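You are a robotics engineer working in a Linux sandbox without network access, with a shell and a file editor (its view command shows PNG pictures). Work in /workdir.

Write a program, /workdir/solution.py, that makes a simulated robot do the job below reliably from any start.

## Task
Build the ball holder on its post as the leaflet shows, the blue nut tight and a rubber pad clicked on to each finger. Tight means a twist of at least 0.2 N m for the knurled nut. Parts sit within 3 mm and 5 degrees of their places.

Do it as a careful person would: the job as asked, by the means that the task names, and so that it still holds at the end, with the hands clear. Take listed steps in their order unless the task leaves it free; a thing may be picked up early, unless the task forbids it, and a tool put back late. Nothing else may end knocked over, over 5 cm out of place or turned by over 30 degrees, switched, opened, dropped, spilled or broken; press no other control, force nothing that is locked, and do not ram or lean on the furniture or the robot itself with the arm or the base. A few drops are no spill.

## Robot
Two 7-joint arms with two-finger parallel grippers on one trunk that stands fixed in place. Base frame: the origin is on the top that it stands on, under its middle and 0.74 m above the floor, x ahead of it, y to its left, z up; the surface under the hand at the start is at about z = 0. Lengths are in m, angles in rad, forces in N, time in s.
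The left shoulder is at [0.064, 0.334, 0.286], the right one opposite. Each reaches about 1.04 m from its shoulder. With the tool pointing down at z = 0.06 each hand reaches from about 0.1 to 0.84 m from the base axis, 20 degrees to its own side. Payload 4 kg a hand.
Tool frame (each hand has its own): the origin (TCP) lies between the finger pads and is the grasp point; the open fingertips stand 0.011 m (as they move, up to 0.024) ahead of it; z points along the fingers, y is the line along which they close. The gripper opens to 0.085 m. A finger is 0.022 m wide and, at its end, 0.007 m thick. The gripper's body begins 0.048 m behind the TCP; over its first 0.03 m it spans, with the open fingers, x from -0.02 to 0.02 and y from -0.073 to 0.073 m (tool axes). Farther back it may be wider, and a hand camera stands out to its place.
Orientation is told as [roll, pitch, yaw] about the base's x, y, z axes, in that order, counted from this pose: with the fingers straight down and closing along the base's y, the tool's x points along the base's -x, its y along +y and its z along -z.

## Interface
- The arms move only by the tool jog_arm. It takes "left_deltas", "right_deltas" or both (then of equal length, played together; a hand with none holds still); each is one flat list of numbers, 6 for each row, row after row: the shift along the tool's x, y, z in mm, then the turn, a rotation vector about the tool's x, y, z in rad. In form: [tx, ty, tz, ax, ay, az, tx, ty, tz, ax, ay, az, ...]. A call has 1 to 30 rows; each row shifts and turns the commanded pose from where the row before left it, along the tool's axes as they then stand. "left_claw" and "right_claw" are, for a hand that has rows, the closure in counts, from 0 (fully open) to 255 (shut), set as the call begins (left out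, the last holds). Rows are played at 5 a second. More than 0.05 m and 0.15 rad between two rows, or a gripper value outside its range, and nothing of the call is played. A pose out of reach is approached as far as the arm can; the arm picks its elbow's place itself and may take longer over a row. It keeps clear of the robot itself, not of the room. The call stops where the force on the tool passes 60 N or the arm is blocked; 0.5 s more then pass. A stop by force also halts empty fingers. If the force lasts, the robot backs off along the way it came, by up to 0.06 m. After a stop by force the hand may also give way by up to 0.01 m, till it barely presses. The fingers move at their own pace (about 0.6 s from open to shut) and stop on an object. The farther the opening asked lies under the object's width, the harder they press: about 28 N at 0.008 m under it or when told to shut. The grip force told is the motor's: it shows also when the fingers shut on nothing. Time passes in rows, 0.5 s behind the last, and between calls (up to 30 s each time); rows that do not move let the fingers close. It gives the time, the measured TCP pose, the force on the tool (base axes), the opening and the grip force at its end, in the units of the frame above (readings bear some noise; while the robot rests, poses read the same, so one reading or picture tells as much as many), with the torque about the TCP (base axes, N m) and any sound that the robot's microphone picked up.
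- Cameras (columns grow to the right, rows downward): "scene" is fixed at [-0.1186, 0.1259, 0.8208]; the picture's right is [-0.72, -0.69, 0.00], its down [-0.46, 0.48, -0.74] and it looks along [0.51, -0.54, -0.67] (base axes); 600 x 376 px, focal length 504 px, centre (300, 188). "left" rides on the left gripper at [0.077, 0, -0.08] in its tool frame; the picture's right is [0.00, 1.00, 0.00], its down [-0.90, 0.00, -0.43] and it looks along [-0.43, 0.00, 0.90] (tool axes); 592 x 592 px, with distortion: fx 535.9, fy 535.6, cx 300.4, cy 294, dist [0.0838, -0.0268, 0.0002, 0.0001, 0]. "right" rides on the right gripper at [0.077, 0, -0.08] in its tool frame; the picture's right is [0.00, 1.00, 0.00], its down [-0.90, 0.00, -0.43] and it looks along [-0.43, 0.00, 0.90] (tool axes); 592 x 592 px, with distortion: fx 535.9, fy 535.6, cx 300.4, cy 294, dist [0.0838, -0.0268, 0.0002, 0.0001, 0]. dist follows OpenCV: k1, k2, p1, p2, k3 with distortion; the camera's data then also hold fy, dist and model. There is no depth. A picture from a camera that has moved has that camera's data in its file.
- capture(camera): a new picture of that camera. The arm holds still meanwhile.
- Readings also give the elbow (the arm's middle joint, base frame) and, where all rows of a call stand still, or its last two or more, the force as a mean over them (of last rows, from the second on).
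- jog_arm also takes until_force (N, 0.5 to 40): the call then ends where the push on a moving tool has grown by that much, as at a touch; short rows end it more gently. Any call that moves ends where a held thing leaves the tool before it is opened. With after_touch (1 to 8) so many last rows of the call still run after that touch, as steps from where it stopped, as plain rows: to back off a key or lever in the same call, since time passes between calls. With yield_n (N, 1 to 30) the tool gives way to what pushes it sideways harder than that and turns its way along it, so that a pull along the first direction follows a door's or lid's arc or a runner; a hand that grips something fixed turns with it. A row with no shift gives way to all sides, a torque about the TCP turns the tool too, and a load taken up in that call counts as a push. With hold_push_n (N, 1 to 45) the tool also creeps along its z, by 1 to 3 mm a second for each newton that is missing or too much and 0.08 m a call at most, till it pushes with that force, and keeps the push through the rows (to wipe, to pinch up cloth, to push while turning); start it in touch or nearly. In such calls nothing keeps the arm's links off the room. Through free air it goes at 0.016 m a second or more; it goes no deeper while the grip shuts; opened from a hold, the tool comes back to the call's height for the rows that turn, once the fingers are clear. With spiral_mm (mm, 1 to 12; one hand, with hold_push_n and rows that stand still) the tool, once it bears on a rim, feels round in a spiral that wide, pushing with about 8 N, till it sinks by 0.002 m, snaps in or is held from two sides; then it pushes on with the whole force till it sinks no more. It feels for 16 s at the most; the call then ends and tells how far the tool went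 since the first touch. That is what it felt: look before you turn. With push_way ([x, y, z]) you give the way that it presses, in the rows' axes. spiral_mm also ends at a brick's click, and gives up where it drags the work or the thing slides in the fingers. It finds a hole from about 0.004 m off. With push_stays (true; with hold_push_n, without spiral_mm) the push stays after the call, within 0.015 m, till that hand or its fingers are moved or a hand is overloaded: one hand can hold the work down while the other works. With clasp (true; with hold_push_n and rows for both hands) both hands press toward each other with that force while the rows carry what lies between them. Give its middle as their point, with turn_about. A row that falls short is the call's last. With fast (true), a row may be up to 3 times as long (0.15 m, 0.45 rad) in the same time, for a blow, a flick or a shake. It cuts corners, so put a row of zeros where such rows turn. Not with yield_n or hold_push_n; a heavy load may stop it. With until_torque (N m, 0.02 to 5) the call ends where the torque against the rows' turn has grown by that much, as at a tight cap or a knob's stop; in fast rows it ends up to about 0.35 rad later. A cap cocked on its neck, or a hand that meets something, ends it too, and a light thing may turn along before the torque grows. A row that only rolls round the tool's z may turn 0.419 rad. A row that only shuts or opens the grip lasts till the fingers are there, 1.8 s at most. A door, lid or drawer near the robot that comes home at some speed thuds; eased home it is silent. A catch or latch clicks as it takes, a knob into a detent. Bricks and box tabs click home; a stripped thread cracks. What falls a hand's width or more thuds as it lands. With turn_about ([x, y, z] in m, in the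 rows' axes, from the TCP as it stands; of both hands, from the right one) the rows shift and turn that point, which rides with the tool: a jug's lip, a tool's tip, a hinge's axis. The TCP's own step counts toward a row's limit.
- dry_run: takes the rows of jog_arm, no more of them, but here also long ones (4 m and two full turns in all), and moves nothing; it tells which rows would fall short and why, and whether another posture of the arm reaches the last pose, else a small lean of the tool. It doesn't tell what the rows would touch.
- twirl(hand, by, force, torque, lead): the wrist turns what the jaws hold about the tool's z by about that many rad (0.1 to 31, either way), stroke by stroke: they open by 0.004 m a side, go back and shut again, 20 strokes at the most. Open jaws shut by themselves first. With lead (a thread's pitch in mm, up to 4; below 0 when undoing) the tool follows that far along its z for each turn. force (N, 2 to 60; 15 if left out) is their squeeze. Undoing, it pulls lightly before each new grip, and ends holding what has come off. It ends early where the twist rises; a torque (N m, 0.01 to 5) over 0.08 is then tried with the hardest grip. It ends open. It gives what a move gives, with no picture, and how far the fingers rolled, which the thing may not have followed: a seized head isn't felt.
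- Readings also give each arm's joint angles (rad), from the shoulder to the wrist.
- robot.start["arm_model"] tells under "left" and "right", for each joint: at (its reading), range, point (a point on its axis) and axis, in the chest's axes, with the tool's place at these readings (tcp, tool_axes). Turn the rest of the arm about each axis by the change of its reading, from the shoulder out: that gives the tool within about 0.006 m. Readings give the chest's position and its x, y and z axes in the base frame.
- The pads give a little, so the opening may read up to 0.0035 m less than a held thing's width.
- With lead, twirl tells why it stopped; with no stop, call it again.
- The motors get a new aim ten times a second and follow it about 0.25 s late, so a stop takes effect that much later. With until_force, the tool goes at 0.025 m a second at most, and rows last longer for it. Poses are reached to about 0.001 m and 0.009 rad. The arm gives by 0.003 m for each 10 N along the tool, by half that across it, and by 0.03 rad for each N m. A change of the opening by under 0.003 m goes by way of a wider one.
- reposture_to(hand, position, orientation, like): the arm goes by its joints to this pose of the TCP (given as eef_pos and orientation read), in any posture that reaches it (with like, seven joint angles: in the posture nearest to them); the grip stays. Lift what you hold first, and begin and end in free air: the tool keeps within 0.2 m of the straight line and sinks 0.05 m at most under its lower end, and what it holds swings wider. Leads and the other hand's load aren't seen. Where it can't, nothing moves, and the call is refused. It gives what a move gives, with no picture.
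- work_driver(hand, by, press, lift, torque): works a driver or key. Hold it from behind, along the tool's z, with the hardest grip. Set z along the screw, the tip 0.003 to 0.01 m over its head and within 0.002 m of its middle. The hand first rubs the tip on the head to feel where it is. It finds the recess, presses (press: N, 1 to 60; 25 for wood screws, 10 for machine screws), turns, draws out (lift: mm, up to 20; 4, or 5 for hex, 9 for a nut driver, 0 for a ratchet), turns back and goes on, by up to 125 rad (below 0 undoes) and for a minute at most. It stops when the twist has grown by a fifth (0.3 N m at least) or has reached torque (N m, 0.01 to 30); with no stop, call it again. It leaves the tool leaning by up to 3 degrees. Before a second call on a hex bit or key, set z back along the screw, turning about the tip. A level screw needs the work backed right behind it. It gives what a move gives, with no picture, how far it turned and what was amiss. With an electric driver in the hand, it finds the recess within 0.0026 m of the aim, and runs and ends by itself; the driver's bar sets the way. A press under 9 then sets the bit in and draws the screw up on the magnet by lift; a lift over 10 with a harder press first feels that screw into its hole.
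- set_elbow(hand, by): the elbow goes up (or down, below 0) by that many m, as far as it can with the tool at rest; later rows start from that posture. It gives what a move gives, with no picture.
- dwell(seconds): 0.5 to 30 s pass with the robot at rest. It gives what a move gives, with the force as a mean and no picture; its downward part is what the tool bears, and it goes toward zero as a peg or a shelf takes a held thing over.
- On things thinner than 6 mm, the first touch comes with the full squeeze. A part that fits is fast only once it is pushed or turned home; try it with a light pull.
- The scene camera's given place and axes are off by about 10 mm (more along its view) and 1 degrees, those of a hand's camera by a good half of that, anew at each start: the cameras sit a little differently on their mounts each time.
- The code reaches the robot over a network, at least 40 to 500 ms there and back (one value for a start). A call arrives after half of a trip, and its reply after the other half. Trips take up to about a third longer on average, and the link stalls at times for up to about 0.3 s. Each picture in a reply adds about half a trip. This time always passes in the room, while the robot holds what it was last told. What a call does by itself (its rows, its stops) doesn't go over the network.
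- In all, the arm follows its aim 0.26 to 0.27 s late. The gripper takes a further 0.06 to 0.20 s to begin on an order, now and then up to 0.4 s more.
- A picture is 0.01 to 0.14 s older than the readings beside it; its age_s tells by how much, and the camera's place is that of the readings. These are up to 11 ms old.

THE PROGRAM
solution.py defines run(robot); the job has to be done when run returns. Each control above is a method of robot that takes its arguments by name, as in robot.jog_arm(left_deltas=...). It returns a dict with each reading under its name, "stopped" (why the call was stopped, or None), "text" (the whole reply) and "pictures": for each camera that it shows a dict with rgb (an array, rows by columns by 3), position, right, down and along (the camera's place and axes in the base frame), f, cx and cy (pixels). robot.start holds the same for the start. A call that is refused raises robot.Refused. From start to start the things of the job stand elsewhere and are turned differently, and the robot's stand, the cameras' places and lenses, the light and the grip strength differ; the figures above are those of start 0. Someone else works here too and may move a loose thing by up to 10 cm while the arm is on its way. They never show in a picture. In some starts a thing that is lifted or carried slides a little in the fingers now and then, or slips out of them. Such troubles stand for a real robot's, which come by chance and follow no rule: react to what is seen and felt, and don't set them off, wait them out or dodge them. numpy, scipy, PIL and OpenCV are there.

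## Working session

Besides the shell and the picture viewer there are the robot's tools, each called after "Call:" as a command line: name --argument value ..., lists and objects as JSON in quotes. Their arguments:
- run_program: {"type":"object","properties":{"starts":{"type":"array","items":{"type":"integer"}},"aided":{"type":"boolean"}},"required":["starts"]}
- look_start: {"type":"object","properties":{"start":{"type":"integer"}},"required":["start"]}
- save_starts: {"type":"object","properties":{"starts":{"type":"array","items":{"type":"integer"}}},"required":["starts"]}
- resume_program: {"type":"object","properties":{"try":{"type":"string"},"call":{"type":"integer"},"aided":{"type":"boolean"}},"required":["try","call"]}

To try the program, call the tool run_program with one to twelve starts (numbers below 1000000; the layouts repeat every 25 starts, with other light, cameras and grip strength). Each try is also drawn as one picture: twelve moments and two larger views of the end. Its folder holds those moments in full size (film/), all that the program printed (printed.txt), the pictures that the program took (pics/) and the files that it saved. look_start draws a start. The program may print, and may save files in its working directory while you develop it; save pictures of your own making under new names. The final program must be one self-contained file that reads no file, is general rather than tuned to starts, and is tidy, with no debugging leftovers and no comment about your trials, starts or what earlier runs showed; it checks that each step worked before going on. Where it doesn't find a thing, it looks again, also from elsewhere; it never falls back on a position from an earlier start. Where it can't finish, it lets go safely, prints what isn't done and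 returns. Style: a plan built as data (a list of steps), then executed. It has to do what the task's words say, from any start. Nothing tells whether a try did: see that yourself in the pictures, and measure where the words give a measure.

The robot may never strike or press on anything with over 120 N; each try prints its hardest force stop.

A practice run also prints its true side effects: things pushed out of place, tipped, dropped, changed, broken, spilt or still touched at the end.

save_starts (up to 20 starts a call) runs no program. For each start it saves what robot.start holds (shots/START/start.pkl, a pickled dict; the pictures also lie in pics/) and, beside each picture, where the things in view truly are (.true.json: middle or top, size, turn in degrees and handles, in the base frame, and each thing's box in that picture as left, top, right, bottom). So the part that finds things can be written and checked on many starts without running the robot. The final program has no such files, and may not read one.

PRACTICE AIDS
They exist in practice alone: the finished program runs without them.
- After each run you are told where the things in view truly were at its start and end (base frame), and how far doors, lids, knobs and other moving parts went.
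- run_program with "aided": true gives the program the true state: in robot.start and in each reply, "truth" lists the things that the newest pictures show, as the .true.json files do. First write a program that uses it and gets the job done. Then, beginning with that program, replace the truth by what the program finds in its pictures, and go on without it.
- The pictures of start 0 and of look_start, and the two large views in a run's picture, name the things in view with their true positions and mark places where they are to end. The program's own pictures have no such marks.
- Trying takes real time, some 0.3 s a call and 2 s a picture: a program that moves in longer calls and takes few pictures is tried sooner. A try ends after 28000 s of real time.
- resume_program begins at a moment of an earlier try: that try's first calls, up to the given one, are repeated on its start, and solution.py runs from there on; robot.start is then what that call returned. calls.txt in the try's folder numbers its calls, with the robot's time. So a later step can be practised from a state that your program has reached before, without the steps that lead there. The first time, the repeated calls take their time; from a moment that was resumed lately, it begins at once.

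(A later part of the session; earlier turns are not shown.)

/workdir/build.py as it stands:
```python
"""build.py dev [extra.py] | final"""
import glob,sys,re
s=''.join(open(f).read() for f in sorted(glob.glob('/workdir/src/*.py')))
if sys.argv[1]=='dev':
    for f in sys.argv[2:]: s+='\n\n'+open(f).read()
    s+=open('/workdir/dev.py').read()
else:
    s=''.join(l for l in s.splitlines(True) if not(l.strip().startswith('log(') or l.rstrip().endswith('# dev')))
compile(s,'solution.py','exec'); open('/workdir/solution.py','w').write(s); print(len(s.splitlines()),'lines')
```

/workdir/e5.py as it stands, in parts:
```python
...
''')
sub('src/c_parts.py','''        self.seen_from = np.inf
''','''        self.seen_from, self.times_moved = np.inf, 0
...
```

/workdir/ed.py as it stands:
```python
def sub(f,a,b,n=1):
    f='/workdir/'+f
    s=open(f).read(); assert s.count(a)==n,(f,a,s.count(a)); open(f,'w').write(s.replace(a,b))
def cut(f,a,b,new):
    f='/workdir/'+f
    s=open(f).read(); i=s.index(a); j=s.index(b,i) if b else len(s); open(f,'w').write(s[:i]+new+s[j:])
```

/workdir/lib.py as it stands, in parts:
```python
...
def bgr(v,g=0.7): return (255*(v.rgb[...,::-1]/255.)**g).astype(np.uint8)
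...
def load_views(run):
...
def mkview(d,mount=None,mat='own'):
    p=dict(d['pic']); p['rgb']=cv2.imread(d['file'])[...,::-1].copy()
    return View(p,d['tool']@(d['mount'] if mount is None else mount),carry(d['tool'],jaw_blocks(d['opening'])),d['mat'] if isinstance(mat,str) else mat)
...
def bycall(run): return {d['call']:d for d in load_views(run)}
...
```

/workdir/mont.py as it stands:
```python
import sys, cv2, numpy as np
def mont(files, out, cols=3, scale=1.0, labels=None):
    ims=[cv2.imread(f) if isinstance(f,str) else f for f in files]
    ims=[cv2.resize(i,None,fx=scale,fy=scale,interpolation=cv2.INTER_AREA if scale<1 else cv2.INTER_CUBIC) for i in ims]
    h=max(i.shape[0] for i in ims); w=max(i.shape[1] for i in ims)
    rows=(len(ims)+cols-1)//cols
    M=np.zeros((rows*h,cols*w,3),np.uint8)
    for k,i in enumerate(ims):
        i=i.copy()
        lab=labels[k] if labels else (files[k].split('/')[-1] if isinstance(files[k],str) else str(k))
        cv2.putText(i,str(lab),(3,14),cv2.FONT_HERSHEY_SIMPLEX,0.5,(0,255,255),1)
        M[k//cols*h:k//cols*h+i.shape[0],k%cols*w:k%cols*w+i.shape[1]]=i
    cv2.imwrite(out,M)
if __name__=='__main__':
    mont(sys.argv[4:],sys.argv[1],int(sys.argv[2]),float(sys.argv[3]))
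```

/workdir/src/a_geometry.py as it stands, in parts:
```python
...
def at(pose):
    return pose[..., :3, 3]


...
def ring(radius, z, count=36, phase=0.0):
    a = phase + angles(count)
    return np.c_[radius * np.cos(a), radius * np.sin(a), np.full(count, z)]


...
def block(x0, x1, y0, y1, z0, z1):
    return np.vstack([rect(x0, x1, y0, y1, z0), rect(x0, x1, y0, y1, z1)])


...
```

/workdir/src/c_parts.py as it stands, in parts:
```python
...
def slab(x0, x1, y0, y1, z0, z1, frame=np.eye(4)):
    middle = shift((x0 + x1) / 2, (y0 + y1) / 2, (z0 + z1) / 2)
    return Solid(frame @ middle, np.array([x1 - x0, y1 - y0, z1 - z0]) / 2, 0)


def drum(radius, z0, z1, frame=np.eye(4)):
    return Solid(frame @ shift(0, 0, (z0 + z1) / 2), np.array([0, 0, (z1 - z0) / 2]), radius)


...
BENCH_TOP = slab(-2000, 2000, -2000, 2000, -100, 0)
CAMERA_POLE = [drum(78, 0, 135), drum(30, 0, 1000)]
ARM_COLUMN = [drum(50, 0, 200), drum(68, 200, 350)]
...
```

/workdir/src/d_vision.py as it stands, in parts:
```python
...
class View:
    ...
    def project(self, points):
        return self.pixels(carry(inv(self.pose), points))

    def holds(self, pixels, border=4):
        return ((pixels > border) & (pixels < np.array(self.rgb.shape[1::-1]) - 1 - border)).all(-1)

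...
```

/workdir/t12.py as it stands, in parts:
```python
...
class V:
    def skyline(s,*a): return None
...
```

```bash
cd /workdir; ls runs | grep start21; rm -f view/*; cat > t28.py <<'EOF'
from lib import *
run=sorted(glob.glob('runs/*start21'))[-1].split('/')[1]
ims=[]
for d in load_views(run):
    v=mkview(d); p=v.project(np.array([[91,11,5.]]))
    if v.holds(p,30).all():
        im=bgr(v,0.6)
        for r,z in ((78,0),(78,135),(30,135),(30,250)):
            for q in v.project(ring(r,z,72)):
                if abs(q).max()<1000: cv2.circle(im,tuple(int(c) for c in q),1,(0,0,255),-1)
        ims.append(im); print(d['call'],at(v.pose))
mont(ims[:6],'view/a.png',3,0.8)
EOF
python t28.py
```

```text
007_start21
008_start21
6 [220.88  25.35 330.16]
15 [207.06  81.82 319.96]
18 [313.46  29.26 192.7 ]
27 [214.9   19.28 329.8 ]
30 [162.53  99.16 310.28]
40 [319.98  20.19 192.75]
56 [159.39  19.86 449.75]
```

View /workdir/view/a.png

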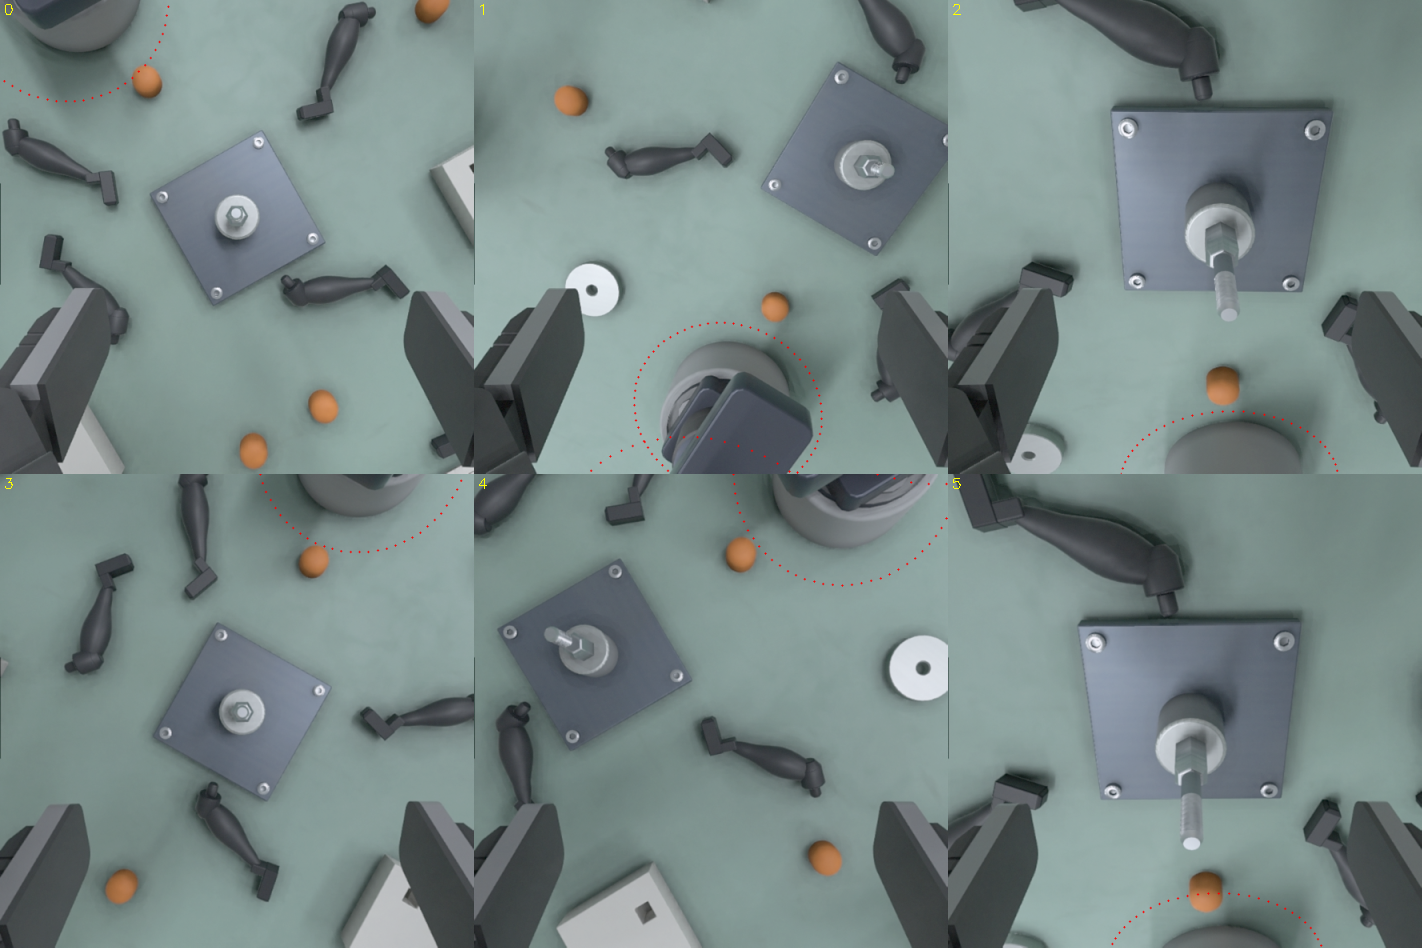

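```bash
cd /workdir; rm -f view/*; cat > t28.py <<'EOF'
from lib import *
ims=[]
for run in ('008_start21','008_start20','018_start7','018_start5'):
  for d in load_views(run):
    v=mkview(d); p=v.project(np.array([[0,0,60.]]))
    if v.holds(p,50).all() and v.skyline()[int(p[0,1]),int(p[0,0])]<900:
        im=bgr(v,0.6)
        for r,z,c in ((55,0,(0,0,255)),(55,60,(0,255,0)),(55,130,(255,0,0))):
            for q in v.project(ring(r,z,72)):
                if abs(q).max()<1000: cv2.circle(im,tuple(int(c) for c in q),1,c,-1)
        ims.append(im); print(run,d['call'],at(v.pose),d['mat'] is not None)
mont(ims[:9],'view/a.png',3,0.8)
EOF
python t28.py
```

```text
008_start21 56 [159.39  19.86 449.75] True
008_start20 57 [185.43  19.1  449.56] True
018_start7 43 [135.02 150.29 450.09] True
018_start7 52 [ 190.3  -226.12  436.67] True
018_start7 245 [ 400.88 -150.89  152.92] True
018_start7 256 [ 433.83 -162.5   121.83] True
018_start5 52 [184.47  19.76 450.01] True
018_start5 302 [476.83 -11.21 203.48] True
018_start5 312 [503.31  11.81 172.5 ] True
018_start5 359 [429.74  -9.09 148.53] True
018_start5 370 [429.45 -13.1  122.27] True
018_start5 389 [427.82  -9.11 120.79] True
018_start5 401 [462.61 -22.06 115.59] True
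```

View /workdir/view/a.png

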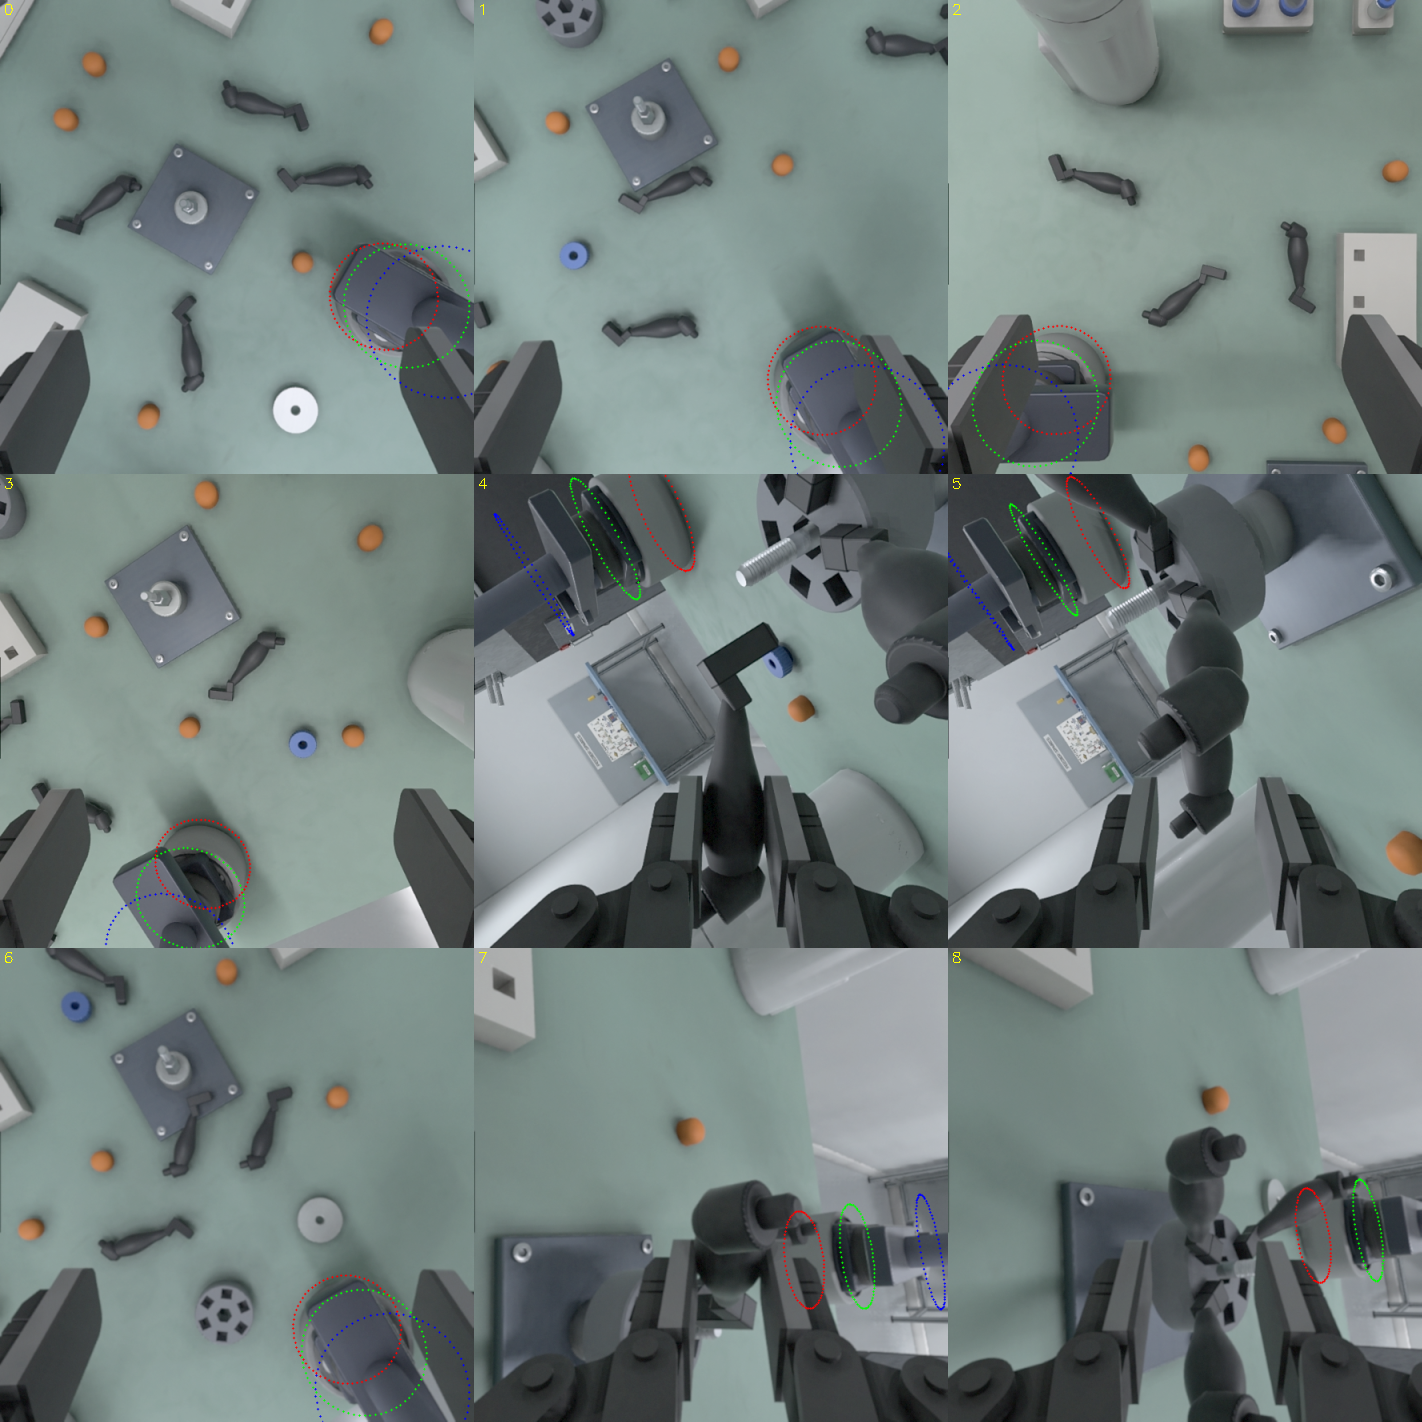

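```bash
cd /workdir; rm -f view/*; cat > t28.py <<'EOF'
from lib import *
ims=[]
def box(im,v,b,c):
    q=v.project(b)
    for i,j in [(0,1),(1,2),(2,3),(3,0),(4,5),(5,6),(6,7),(7,4),(0,4),(1,5),(2,6),(3,7)]:
        cv2.line(im,tuple(int(c) for c in q[i]*2),tuple(int(c) for c in q[j]*2),c,1)
for run,calls in (('008_start21',(15,56)),('018_start7',(43,52,245)),('018_start5',(302,))):
  D=bycall(run)
  for c in calls:
        v=mkview(D[c]); im=cv2.resize(bgr(v,0.6),None,fx=2,fy=2)
        for r,z,c in ((57,0,(0,0,255)),(57,42,(0,0,255)),(50,65,(0,255,0)),(25,110,(255,0,0)),(25,200,(255,0,0))):
            for q in v.project(ring(r,z,72))*2:
                if abs(q).max()<2000: cv2.circle(im,tuple(int(c) for c in q),1,c,-1)
        box(im,v,block(-35,78,-32,32,85,108),(0,255,255))
        m=np.clip(v.project(np.array([[20,0,70.]]))[0]*2-230,0,1184-460).astype(int)
        ims.append(im[m[1]:m[1]+460,m[0]:m[0]+460])
mont(ims[:9],'view/a.png',3,1)
EOF
python t28.py
```

```text
(no output)
```

View /workdir/view/a.png

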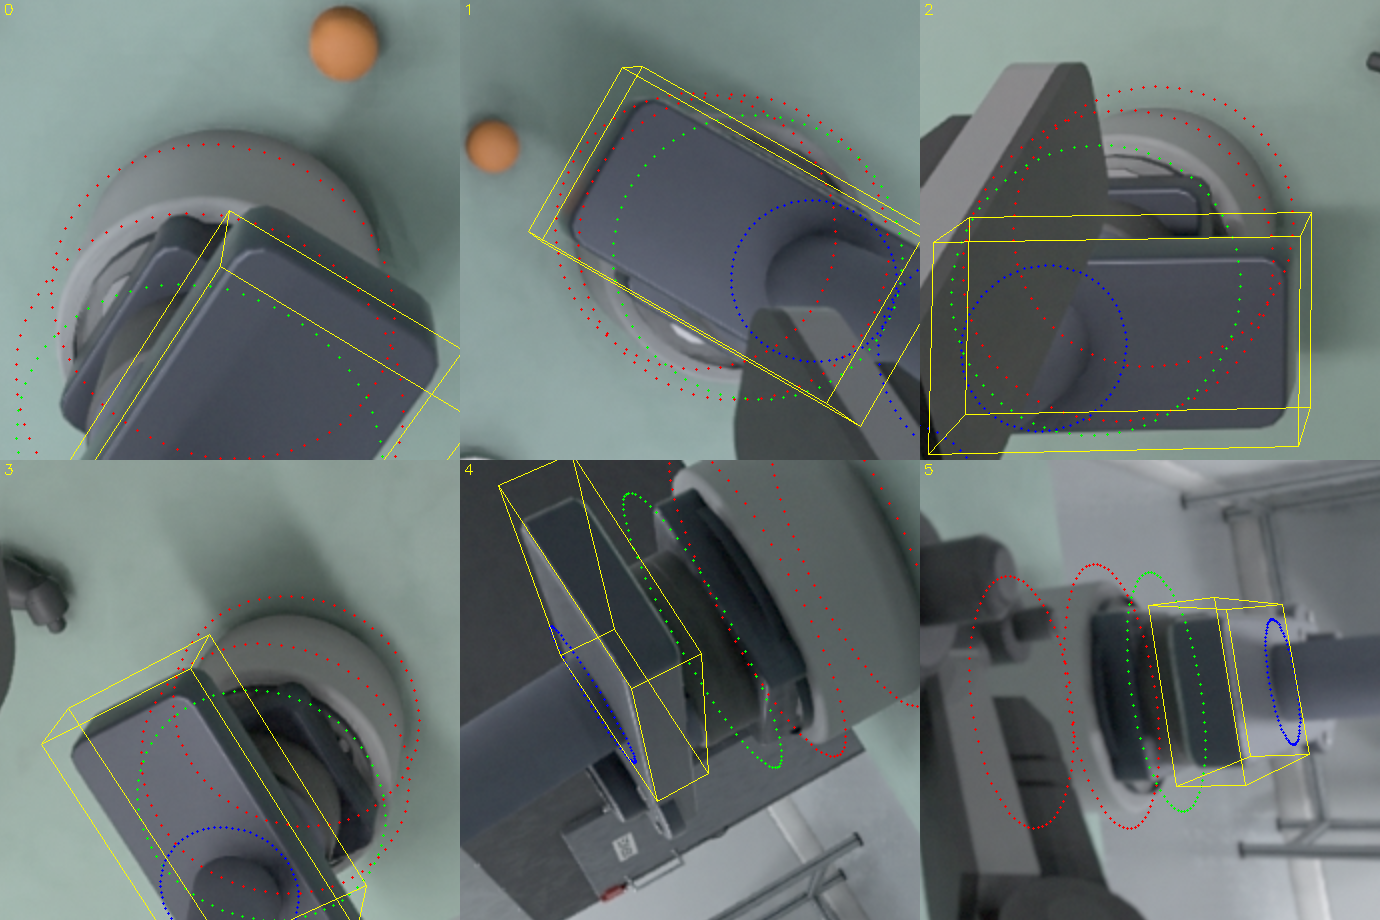

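```bash
cd /workdir; cat > e6.py <<'EOF'
from ed import *
sub('src/c_parts.py','CAMERA_POLE = [drum(78, 0, 135), drum(30, 0, 1000)]','CAMERA_POLE = [drum(55, 0, 66), slab(-60, 76, -31, 31, 80, 111), drum(27, 0, 1000)]')
EOF
python e6.py; python t12.py 21; python build.py dev
```

```text
21 cpu 100 sim 661 r:ger20/23r:ger20/19r:pad21/30| r:hub58/0>0 | l:ger20/38>70 l:ger20/28>65 r:ger20/37>70 r:ger10/1>0 r:ger20/48>69 r:ger10/1>0 r:ger20/15l:ger20/28>65 l:ger10/1>0 l:ger20/24l:ger20/28>65 | r:isc45/0>0 | l:nut27/0>0 tw tw tw | | l:pad21/0>0 l:pad21/0>0 r:pad21/0>0 l:pad21/0>0 l:pad21/0>0 l:pad21/14l:pad21/0>0 | | 
1786 lines
```

Call:
run_program --starts '[0,1,2,3,4,5,6,21]' --aided true

```text
start 0: the program ran to its end; ended at 1464 s after 646 calls; force stops 0; side effects: none; picture: runs/020_start0/film.png
truly, at the start (base frame, m): holder hub middle [0.174, -0.354, 0.013], turned 81.0 degrees; holder finger middle [0.511, -0.325, 0.01], turned 99.0 degrees; holder finger middle [0.356, -0.177, 0.03], turned 29.0 degrees; holder finger middle [0.491, -0.493, 0.01], turned -99.0 degrees; holder finger middle [0.061, -0.636, 0.009], turned 33.0 degrees; holder finger middle [0.259, -0.62, 0.009], turned 75.0 degrees; holder finger middle [0.555, -0.765, 0.009], turned 156.0 degrees; clamp disc middle [0.124, -0.787, 0.004], turned 130.0 degrees; knurled nut middle [0.282, -0.821, 0.008], turned 20.0 degrees; rubber pad middle [0.248, -0.228, 0.009], turned 142.0 degrees; rubber pad middle [0.374, -0.553, 0.009], turned -4.0 degrees; rubber pad middle [0.19, -0.522, 0.009], turned 69.0 degrees; rubber pad middle [0.163, -0.689, 0.009], turned 16.0 degrees; rubber pad middle [0.5, -0.667, 0.009], turned -157.0 degrees; rubber pad middle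 [0.352, -0.834, 0.009], turned 12.0 degrees; air coupling middle [0.37, 0.02, 0.024], turned -90.0 degrees
truly, at the end (base frame, m): holder hub middle [0.315, -0.48, 0.047], turned -31.0 degrees; holder finger middle [0.27, -0.453, 0.078], turned 149.0 degrees; holder finger middle [0.314, -0.532, 0.078], turned -91.0 degrees; holder finger middle [0.316, -0.428, 0.078], turned 88.0 degrees; holder finger middle [0.269, -0.505, 0.079], turned -151.0 degrees; holder finger middle [0.36, -0.455, 0.078], turned 29.0 degrees; holder finger middle [0.36, -0.507, 0.078], turned -31.0 degrees; clamp disc middle [0.314, -0.48, 0.072], turned -141.0 degrees; knurled nut middle [0.315, -0.48, 0.083], turned -88.0 degrees; rubber pad middle [0.246, -0.439, 0.114], turned 73.0 degrees; rubber pad middle [0.384, -0.521, 0.114], turned -3.0 degrees; rubber pad middle [0.317, -0.4, 0.114], turned 118.0 degrees; rubber pad middle [0.314, -0.56, 0.114], turned 78.0 degrees; rubber pad middle [0.385, -0.442, 0.114], turned -126.0 degrees; rubber pad middle [0.245, -0.519, 0.115], turned 13.0 degrees; relief valve middle [0.37, 0.12, 0.027], turned -90.0 degrees
The ball holder is built.
t 1463.7 cpu 131 calls 645

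start 1: the program ran to its end; ended at 1194 s after 543 calls; force stops 0; side effects: none; picture: runs/020_start1/film.png
truly, at the start (base frame, m): holder hub middle [0.288, 0.136, 0.013], turned -113.0 degrees; holder finger middle [0.106, 0.115, 0.009], turned 87.0 degrees; holder finger middle [0.349, 0.38, 0.01], turned 129.0 degrees; holder finger middle [0.131, -0.011, 0.01], turned -128.0 degrees; holder finger middle [0.488, 0.079, 0.009], turned -147.0 degrees; holder finger middle [0.236, 0.026, 0.011], turned 171.0 degrees; holder finger middle [0.489, -0.198, 0.009], turned -85.0 degrees; clamp disc middle [0.164, -0.194, 0.004], turned -160.0 degrees; knurled nut middle [0.254, -0.117, 0.008], turned -87.0 degrees; rubber pad middle [0.113, 0.268, 0.009], turned -131.0 degrees; rubber pad middle [0.218, 0.198, 0.009], turned 87.0 degrees; rubber pad middle [0.261, 0.22, 0.009], turned 64.0 degrees; rubber pad middle [0.31, -0.284, 0.009], turned -10.0 degrees; rubber pad middle [0.364, -0.314, 0.009], turned -170.0 degrees; rubber pad middle [0.444, -0.03, 0.009], turned 128.0 degrees; finger stand middle [0.39, -0.195, 0.011], turned -90.0 degrees
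truly, at the end (base frame, m): holder hub middle [0.315, 0.02, 0.047], turned -149.0 degrees; holder finger middle [0.27, -0.007, 0.079], turned -149.0 degrees; holder finger middle [0.27, 0.046, 0.078], turned 150.0 degrees; holder finger middle [0.314, 0.072, 0.078], turned 91.0 degrees; holder finger middle [0.36, 0.046, 0.078], turned 30.0 degrees; holder finger middle [0.36, -0.006, 0.078], turned -31.0 degrees; holder finger middle [0.316, -0.032, 0.078], turned -89.0 degrees; clamp disc middle [0.315, 0.02, 0.072], turned -132.0 degrees; knurled nut middle [0.315, 0.02, 0.083], turned -166.0 degrees; rubber pad middle [0.245, 0.061, 0.114], turned -164.0 degrees; rubber pad middle [0.314, 0.1, 0.114], turned 63.0 degrees; rubber pad middle [0.384, 0.06, 0.114], turned 30.0 degrees; rubber pad middle [0.316, -0.06, 0.114], turned 13.0 degrees; rubber pad middle [0.246, -0.021, 0.115], turned -119.0 degrees; rubber pad middle [0.384, -0.02, 0.114], turned 118.0 degrees; sight tube middle [0.288, 0.529, 0.038], turned 180.0 degrees
The ball holder is built.
t 1194.0 cpu 151 calls 543

start 2: the program ran to its end; ended at 1594 s after 676 calls; force stops 0; side effects: none; picture: runs/020_start2/film.png
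truly, at the start (base frame, m): holder hub middle [0.482, 0.132, 0.013], turned -76.0 degrees; holder finger middle [0.35, 0.282, 0.03], turned -23.0 degrees; holder finger middle [0.463, -0.003, 0.009], turned 168.0 degrees; holder finger middle [0.192, -0.093, 0.01], turned 38.0 degrees; holder finger middle [0.469, -0.1, 0.01], turned 31.0 degrees; holder finger middle [0.381, -0.401, 0.009], turned 152.0 degrees; holder finger middle [0.282, -0.204, 0.009], turned 164.0 degrees; clamp disc middle [0.193, 0.002, 0.004], turned -22.0 degrees; knurled nut middle [0.295, -0.063, 0.008], turned 29.0 degrees; rubber pad middle [0.34, 0.113, 0.009], turned 46.0 degrees; rubber pad middle [0.12, 0.078, 0.009], turned 178.0 degrees; rubber pad middle [0.137, 0.184, 0.009], turned -52.0 degrees; rubber pad middle [0.287, 0.119, 0.009], turned 124.0 degrees; rubber pad middle [0.461, -0.217, 0.009], turned 160.0 degrees; rubber pad middle [0.22, -0.306, 0.009], turned -163.0 degrees; finger stand middle [0.39, -0.195, 0.011], turned -90.0 degrees
truly, at the end (base frame, m): holder hub middle [0.315, 0.02, 0.047], turned -90.0 degrees; holder finger middle [0.315, 0.072, 0.078], turned 90.0 degrees; holder finger middle [0.36, -0.005, 0.078], turned -29.0 degrees; holder finger middle [0.359, 0.047, 0.078], turned 31.0 degrees; holder finger middle [0.269, -0.007, 0.078], turned -150.0 degrees; holder finger middle [0.315, -0.032, 0.079], turned -90.0 degrees; holder finger middle [0.27, 0.046, 0.078], turned 150.0 degrees; clamp disc middle [0.314, 0.02, 0.072], turned -76.0 degrees; knurled nut middle [0.315, 0.02, 0.083], turned -20.0 degrees; rubber pad middle [0.383, 0.061, 0.114], turned 48.0 degrees; rubber pad middle [0.246, 0.06, 0.114], turned 140.0 degrees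; rubber pad middle [0.385, -0.019, 0.114], turned -91.0 degrees; rubber pad middle [0.315, 0.1, 0.114], turned 122.0 degrees; rubber pad middle [0.315, -0.06, 0.115], turned -175.0 degrees; rubber pad middle [0.245, -0.021, 0.114], turned -145.0 degrees; air coupling middle [0.37, 0.52, 0.024], turned -90.0 degrees
The ball holder is built.
t 1594.0 cpu 296 calls 673

start 3: the program ran to its end; ended at 1650 s after 628 calls; force stops 0; side effects: none; picture: runs/020_start3/film.png
truly, at the start (base frame, m): holder hub middle [0.123, -0.054, 0.013], turned 10.0 degrees; holder finger middle [0.297, 0.382, 0.009], turned -106.0 degrees; holder finger middle [0.384, 0.019, 0.011], turned -11.0 degrees; holder finger middle [0.478, 0.017, 0.01], turned 163.0 degrees; holder finger middle [0.174, -0.194, 0.01], turned 2.0 degrees; holder finger middle [0.229, 0.043, 0.009], turned -59.0 degrees; holder finger middle [0.331, -0.225, 0.01], turned 155.0 degrees; knurled nut middle [0.182, 0.145, 0.008], turned 119.0 degrees; rubber pad middle [0.323, 0.131, 0.009], turned -88.0 degrees; rubber pad middle [0.232, 0.222, 0.009], turned 88.0 degrees; rubber pad middle [0.573, 0.219, 0.009], turned 10.0 degrees; rubber pad middle [0.256, -0.076, 0.009], turned -150.0 degrees; rubber pad middle [0.516, -0.247, 0.009], turned 147.0 degrees; finger stand middle [0.399, -0.224, 0.011], turned -97.0 degrees; leaflet middle [0.654, -0.05, 0.133], turned -91.0 degrees; finger stand middle [0.39, 0.235, 0.011], turned -90.0 degrees
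truly, at the end (base frame, m): holder hub middle [0.315, 0.02, 0.047], turned 29.0 degrees; holder finger middle [0.317, 0.072, 0.078], turned 88.0 degrees; holder finger middle [0.269, -0.006, 0.078], turned -151.0 degrees; holder finger middle [0.361, 0.045, 0.078], turned 29.0 degrees; holder finger middle [0.271, 0.047, 0.078], turned 148.0 degrees; holder finger middle [0.359, -0.007, 0.079], turned -31.0 degrees; holder finger middle [0.314, -0.032, 0.078], turned -90.0 degrees; clamp disc middle [0.315, 0.019, 0.072], turned -24.0 degrees; knurled nut middle [0.315, 0.02, 0.083], turned 45.0 degrees; rubber pad middle [0.385, 0.058, 0.114], turned -81.0 degrees; rubber pad middle [0.318, 0.1, 0.114], turned 82.0 degrees; rubber pad middle [0.247, 0.062, 0.114], turned 45.0 degrees; rubber pad middle [0.245, -0.019, 0.114], turned -147.0 degrees; rubber pad middle [0.314, -0.06, 0.114], turned -175.0 degrees; rubber pad middle [0.383, -0.021, 0.115], turned -161.0 degrees; air coupling middle [0.37, 0.52, 0.024], turned -90.0 degrees
The ball holder is built.
t 1649.3 cpu 176 calls 628

start 4: the program ran to its end; ended at 1555 s after 724 calls; force stops 0; side effects: none; picture: runs/020_start4/film.png
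truly, at the start (base frame, m): holder hub middle [0.108, 0.046, 0.013], turned 39.0 degrees; holder finger middle [0.46, 0.067, 0.009], turned -122.0 degrees; holder finger middle [0.227, 0.214, 0.01], turned 174.0 degrees; holder finger middle [0.26, 0.094, 0.011], turned 117.0 degrees; holder finger middle [0.177, -0.301, 0.01], turned 89.0 degrees; holder finger middle [0.518, -0.287, 0.009], turned -99.0 degrees; holder finger middle [0.5, -0.156, 0.009], turned 98.0 degrees; clamp disc middle [0.402, -0.064, 0.004], turned -149.0 degrees; knurled nut middle [0.312, -0.269, 0.008], turned -145.0 degrees; rubber pad middle [0.182, 0.083, 0.009], turned 74.0 degrees; rubber pad middle [0.143, 0.244, 0.009], turned -12.0 degrees; rubber pad middle [0.185, 0.337, 0.009], turned 52.0 degrees; rubber pad middle [0.26, -0.299, 0.009], turned -40.0 degrees; rubber pad middle [0.323, -0.062, 0.009], turned 154.0 degrees; rubber pad middle [0.129, -0.176, 0.009], turned 67.0 degrees; finger stand middle [0.39, -0.195, 0.011], turned -90.0 degrees
truly, at the end (base frame, m): holder hub middle [0.315, 0.02, 0.047], turned 89.0 degrees; holder finger middle [0.314, -0.032, 0.078], turned -90.0 degrees; holder finger middle [0.359, -0.007, 0.078], turned -32.0 degrees; holder finger middle [0.269, -0.005, 0.079], turned -151.0 degrees; holder finger middle [0.361, 0.044, 0.078], turned 27.0 degrees; holder finger middle [0.27, 0.047, 0.078], turned 149.0 degrees; holder finger middle [0.317, 0.072, 0.078], turned 88.0 degrees; clamp disc middle [0.315, 0.02, 0.072], turned -168.0 degrees; knurled nut middle [0.315, 0.02, 0.083], turned 12.0 degrees; rubber pad middle [0.246, 0.062, 0.114], turned 69.0 degrees; rubber pad middle [0.318, 0.1, 0.114], turned -58.0 degrees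; rubber pad middle [0.386, 0.057, 0.114], turned -61.0 degrees; rubber pad middle [0.383, -0.022, 0.114], turned -6.0 degrees; rubber pad middle [0.314, -0.06, 0.114], turned 135.0 degrees; rubber pad middle [0.245, -0.019, 0.115], turned 99.0 degrees; finger stand middle [0.39, 0.235, 0.011], turned -90.0 degrees
The ball holder is built.
t 1554.7 cpu 196 calls 724

start 5: the program ran to its end; ended at 1419 s after 661 calls; force stops 0; side effects: none; picture: runs/020_start5/film.png
truly, at the start (base frame, m): holder hub middle [0.083, 0.098, 0.013], turned -97.0 degrees; holder finger middle [0.451, 0.044, 0.009], turned 64.0 degrees; holder finger middle [0.254, 0.041, 0.012], turned 168.0 degrees; holder finger middle [0.185, 0.133, 0.01], turned 113.0 degrees; holder finger middle [0.341, -0.345, 0.009], turned 139.0 degrees; holder finger middle [0.22, -0.031, 0.009], turned 165.0 degrees; holder finger middle [0.516, -0.337, 0.009], turned -157.0 degrees; clamp disc middle [0.113, -0.032, 0.004], turned -64.0 degrees; knurled nut middle [0.421, 0.073, 0.008], turned 73.0 degrees; rubber pad middle [0.252, 0.226, 0.009], turned 23.0 degrees; rubber pad middle [0.277, 0.13, 0.009], turned -156.0 degrees; rubber pad middle [0.466, -0.082, 0.009], turned 68.0 degrees; rubber pad middle [0.379, -0.076, 0.009], turned -78.0 degrees; rubber pad middle [0.212, -0.111, 0.009], turned 29.0 degrees; finger stand middle [0.39, -0.195, 0.011], turned -90.0 degrees; finger stand middle [0.39, 0.235, 0.011], turned -90.0 degrees
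truly, at the end (base frame, m): holder hub middle [0.315, 0.02, 0.047], turned -151.0 degrees; holder finger middle [0.269, -0.005, 0.079], turned -151.0 degrees; holder finger middle [0.36, -0.007, 0.078], turned -31.0 degrees; holder finger middle [0.316, 0.072, 0.078], turned 88.0 degrees; holder finger middle [0.271, 0.047, 0.078], turned 148.0 degrees; holder finger middle [0.361, 0.045, 0.078], turned 29.0 degrees; holder finger middle [0.314, -0.032, 0.078], turned -91.0 degrees; clamp disc middle [0.315, 0.02, 0.072], turned -139.0 degrees; knurled nut middle [0.315, 0.02, 0.083], turned -6.0 degrees; rubber pad middle [0.247, 0.062, 0.114], turned 17.0 degrees; rubber pad middle [0.245, -0.019, 0.115], turned -101.0 degrees; rubber pad middle [0.317, 0.1, 0.114], turned -169.0 degrees; rubber pad middle [0.384, -0.021, 0.114], turned 73.0 degrees; rubber pad middle [0.385, 0.059, 0.114], turned -53.0 degrees; rubber pad middle [0.313, -0.06, 0.114], turned -5.0 degrees; air coupling middle [0.37, 0.52, 0.024], turned -90.0 degrees
The ball holder is built.
t 1418.6 cpu 188 calls 659

start 6: the program ran to its end; ended at 1070 s after 545 calls; force stops 1, the hardest at 64 N; side effects: holder finger1 is still touched; picture: runs/020_start6/film.png
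truly, at the start (base frame, m): holder hub middle [0.287, 0.218, 0.013], turned 146.0 degrees; holder finger middle [0.178, 0.143, 0.009], turned -56.0 degrees; holder finger middle [0.458, -0.099, 0.01], turned 155.0 degrees; holder finger middle [0.169, -0.064, 0.01], turned -162.0 degrees; holder finger middle [0.266, -0.423, 0.01], turned -113.0 degrees; holder finger middle [0.307, -0.2, 0.009], turned -25.0 degrees; holder finger middle [0.183, -0.141, 0.011], turned -92.0 degrees; clamp disc middle [0.157, -0.023, 0.004], turned -110.0 degrees; knurled nut middle [0.362, -0.041, 0.008], turned 9.0 degrees; rubber pad middle [0.192, -0.23, 0.009], turned -85.0 degrees; rubber pad middle [0.37, -0.122, 0.009], turned 32.0 degrees; rubber pad middle [0.263, -0.036, 0.009], turned -22.0 degrees; rubber pad middle [0.382, -0.221, 0.009], turned -96.0 degrees; rubber pad middle [0.143, -0.247, 0.009], turned -58.0 degrees; rubber pad middle [0.249, -0.224, 0.009], turned 37.0 degrees; parts bin middle [0.59, 0.195, 0.063], turned -88.0 degrees
truly, at the end (base frame, m): holder hub middle [0.265, -0.13, 0.047], turned 153.0 degrees; holder finger middle [0.309, -0.101, 0.078], turned 33.0 degrees; holder finger middle [0.413, -0.078, 0.01], turned 7.0 degrees; holder finger middle [0.267, -0.183, 0.078], turned -87.0 degrees; holder finger middle [0.266, -0.423, 0.01], turned -113.0 degrees; holder finger middle [0.262, -0.077, 0.078], turned 93.0 degrees; holder finger middle [0.358, -0.49, 0.01], turned 167.0 degrees; clamp disc middle [0.157, -0.023, 0.004], turned -110.0 degrees; knurled nut middle [0.445, 0.019, 0.008], turned 9.0 degrees; rubber pad middle [0.205, -0.28, 0.009], turned -98.0 degrees; rubber pad middle [0.445, -0.19, 0.009], turned 24.0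 degrees; rubber pad middle [0.235, 0.111, 0.009], turned -20.0 degrees; rubber pad middle [0.382, -0.221, 0.009], turned -96.0 degrees; rubber pad middle [0.143, -0.247, 0.009], turned -58.0 degrees; rubber pad middle [0.415, -0.371, 0.009], turned 32.0 degrees; finger stand middle [0.34, 0.085, 0.011], turned -90.0 degrees
Stopped, as the part left the fingers. Not done: put the six fingers in the hub; put the disc on the fingers' heels; screw the nut tight; see that the fingers are clamped in their places; click a pad on to each finger; take the hands away.
t 1069.8 cpu 206 calls 543

start 21: the program ran to its end; ended at 1905 s after 778 calls; force stops 0; side effects: none; picture: runs/020_start21/film.png
truly, at the start (base frame, m): holder hub middle [0.397, 0.194, 0.013], turned -146.0 degrees; holder finger middle [0.412, 0.102, 0.009], turned 175.0 degrees; holder finger middle [0.149, 0.142, 0.01], turned 163.0 degrees; holder finger middle [0.3, 0.063, 0.01], turned -79.0 degrees; holder finger middle [0.114, -0.076, 0.009], turned -111.0 degrees; holder finger middle [0.373, -0.193, 0.01], turned 109.0 degrees; holder finger middle [0.206, -0.107, 0.009], turned 51.0 degrees; clamp disc middle [0.023, 0.145, 0.004], turned 111.0 degrees; knurled nut middle [0.214, -0.291, 0.008], turned -100.0 degrees; rubber pad middle [0.091, 0.011, 0.009], turned -156.0 degrees; rubber pad middle [0.372, 0.006, 0.009], turned 35.0 degrees; rubber pad middle [0.14, -0.23, 0.009], turned -61.0 degrees; rubber pad middle [0.385, -0.238, 0.009], turned -43.0 degrees; rubber pad middle [0.375, -0.057, 0.009], turned 166.0 degrees; leaflet middle [0.554, -0.007, 0.133], turned -91.0 degrees; parts bin middle [0.54, 0.345, 0.063], turned -88.0 degrees
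truly, at the end (base frame, m): holder hub middle [0.215, 0.02, 0.047], turned 149.0 degrees; holder finger middle [0.26, -0.007, 0.078], turned -31.0 degrees; holder finger middle [0.214, -0.032, 0.078], turned -92.0 degrees; holder finger middle [0.216, 0.072, 0.078], turned 89.0 degrees; holder finger middle [0.17, 0.046, 0.078], turned 150.0 degrees; holder finger middle [0.261, 0.045, 0.079], turned 29.0 degrees; holder finger middle [0.169, -0.005, 0.078], turned -152.0 degrees; clamp disc middle [0.215, 0.02, 0.072], turned 45.0 degrees; knurled nut middle [0.215, 0.02, 0.083], turned 105.0 degrees; rubber pad middle [0.213, -0.06, 0.114], turned -123.0 degrees; rubber pad middle [0.216, 0.1, 0.114], turned -172.0 degrees; rubber pad middle [0.284, -0.022, 0.114], turned 14.0 degrees; rubber pad middle [0.146, 0.061, 0.114], turned -32.0 degrees; rubber pad middle [0.145, -0.018, 0.114], turned 41.0 degrees; rubber pad middle [0.285, 0.058, 0.115], turned 158.0 degrees; parts bin middle [0.542, 0.515, 0.063], turned -92.0 degrees
The ball holder is built.
t 1905.2 cpu 268 calls 775
```

```bash
cd /workdir; cp -r src /tmp/src020; grep -H "SETBACK\|REFUSED\|Traceback" runs/020_*/log.txt | sed 's/runs.020_//; s/log.txt//; s/REFUSED.*/REFUSED/' | cut -c1-170
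```

```text
start0/:[332 668] REFUSED
start0/:[405 833] SETBACK screw the nut tight Setback('the knurled nut does not sit in its place')
start2/:[247 483] REFUSED
start2/:[317 632] REFUSED
start2/:[318 637] REFUSED
start2/:[365 790] SETBACK put the six fingers in the hub OutOfReach('no way to reach it')
start2/:[430 990] SETBACK put the six fingers in the hub Dropped('the part left the fingers')
start21/:[132 274] SETBACK put the hub on the post Setback("the hand met something: stopped in row 2 (left hand): the force on the tool changed by as much as was asked; t
start21/:[226 454] REFUSED
start21/:[226 454] REFUSED
start21/:[284 634] SETBACK put the six fingers in the hub Setback('the holder finger does not go in')
start21/:[395 876] SETBACK put the six fingers in the hub Setback("the hand met something: stopped in row 4 (right hand): the force on the tool changed by as much as was 
start21/:[520 1240] REFUSED
start4/:[405 774] SETBACK put the disc on the fingers' heels Dropped('the part left the fingers')
start4/:[539 1250] SETBACK click a pad on to each finger Setback('the jaws did not close on the rubber pad')
start4/:[548 1264] SETBACK click a pad on to each finger OutOfReach('no way to reach it')
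start5/:[289 526] REFUSED
start5/:[310 589] SETBACK put the six fingers in the hub Setback('the hand met something: stopped in row 4 (right hand): the arm was blocked (hand on something outside); 
start5/:[420 844] REFUSED
start6/:[273 490] REFUSED
start6/:[346 654] SETBACK put the six fingers in the hub OutOfReach('no holder finger can be brought to its place')
start6/:[373 710] SETBACK put the six fingers in the hub Setback('the jaws did not close on the holder finger')
start6/:[396 764] SETBACK put the six fingers in the hub Setback("the hand met something: stopped in row 2 (left hand): the force on the tool changed by as much as was as
start6/:[410 793] SETBACK put the six fingers in the hub Setback('the arm met something: stopped (left hand): the arm was blocked (hand on something outside); the command
start6/:[412 795] SETBACK put the six fingers in the hub Setback("the hand met something: stopped in row 1 (left hand): the force on the tool changed by as much as was as
start6/:[414 798] SETBACK put the six fingers in the hub Setback("the hand met something: stopped in row 2 (left hand): the force on the tool changed by as much as was as
start6/:[416 800] SETBACK put the six fingers in the hub Setback("the hand met something: stopped in row 2 (left hand): the force on the tool changed by as much as was as
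start6/:[419 805] SETBACK put the six fingers in the hub Setback('the arm met something: stopped (left hand): the arm was blocked (hand on something outside); the command
start6/:[421 807] SETBACK put the six fingers in the hub Setback("the hand met something: stopped in row 1 (left hand): the force on the tool changed by as much as was as
start6/:[423 809] SETBACK put the six fingers in the hub Setback("the hand met something: stopped in row 1 (left hand): the force on the tool changed by as much as was as
start6/:[425 811] SETBACK put the six fingers in the hub Setback("the hand met something: stopped in row 1 (left hand): the force on the tool changed by as much as was as
start6/:[439 829] REFUSED
start6/:[486 972] SETBACK put the six fingers in the hub Setback("the hand met something: stopped in row 1 (left hand): the force on the tool changed by as much as was as
start6/:[489 979] SETBACK put the six fingers in the hub Setback('the arm met something: stopped (left hand): the force on the tool passed its limit at 64 N (the readings
start6/:[514 1018] SETBACK put the six fingers in the hub Setback("the hand met something: stopped in row 1 (left hand): the force on the tool changed by as much as was a
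start6/:[538 1058] SETBACK put the six fingers in the hub Setback("the hand met something: stopped in row 1 (left hand): the force on the tool changed by as much as was a
start6/:[543 1070] SETBACK put the six fingers in the hub Dropped('the part left the fingers')
```

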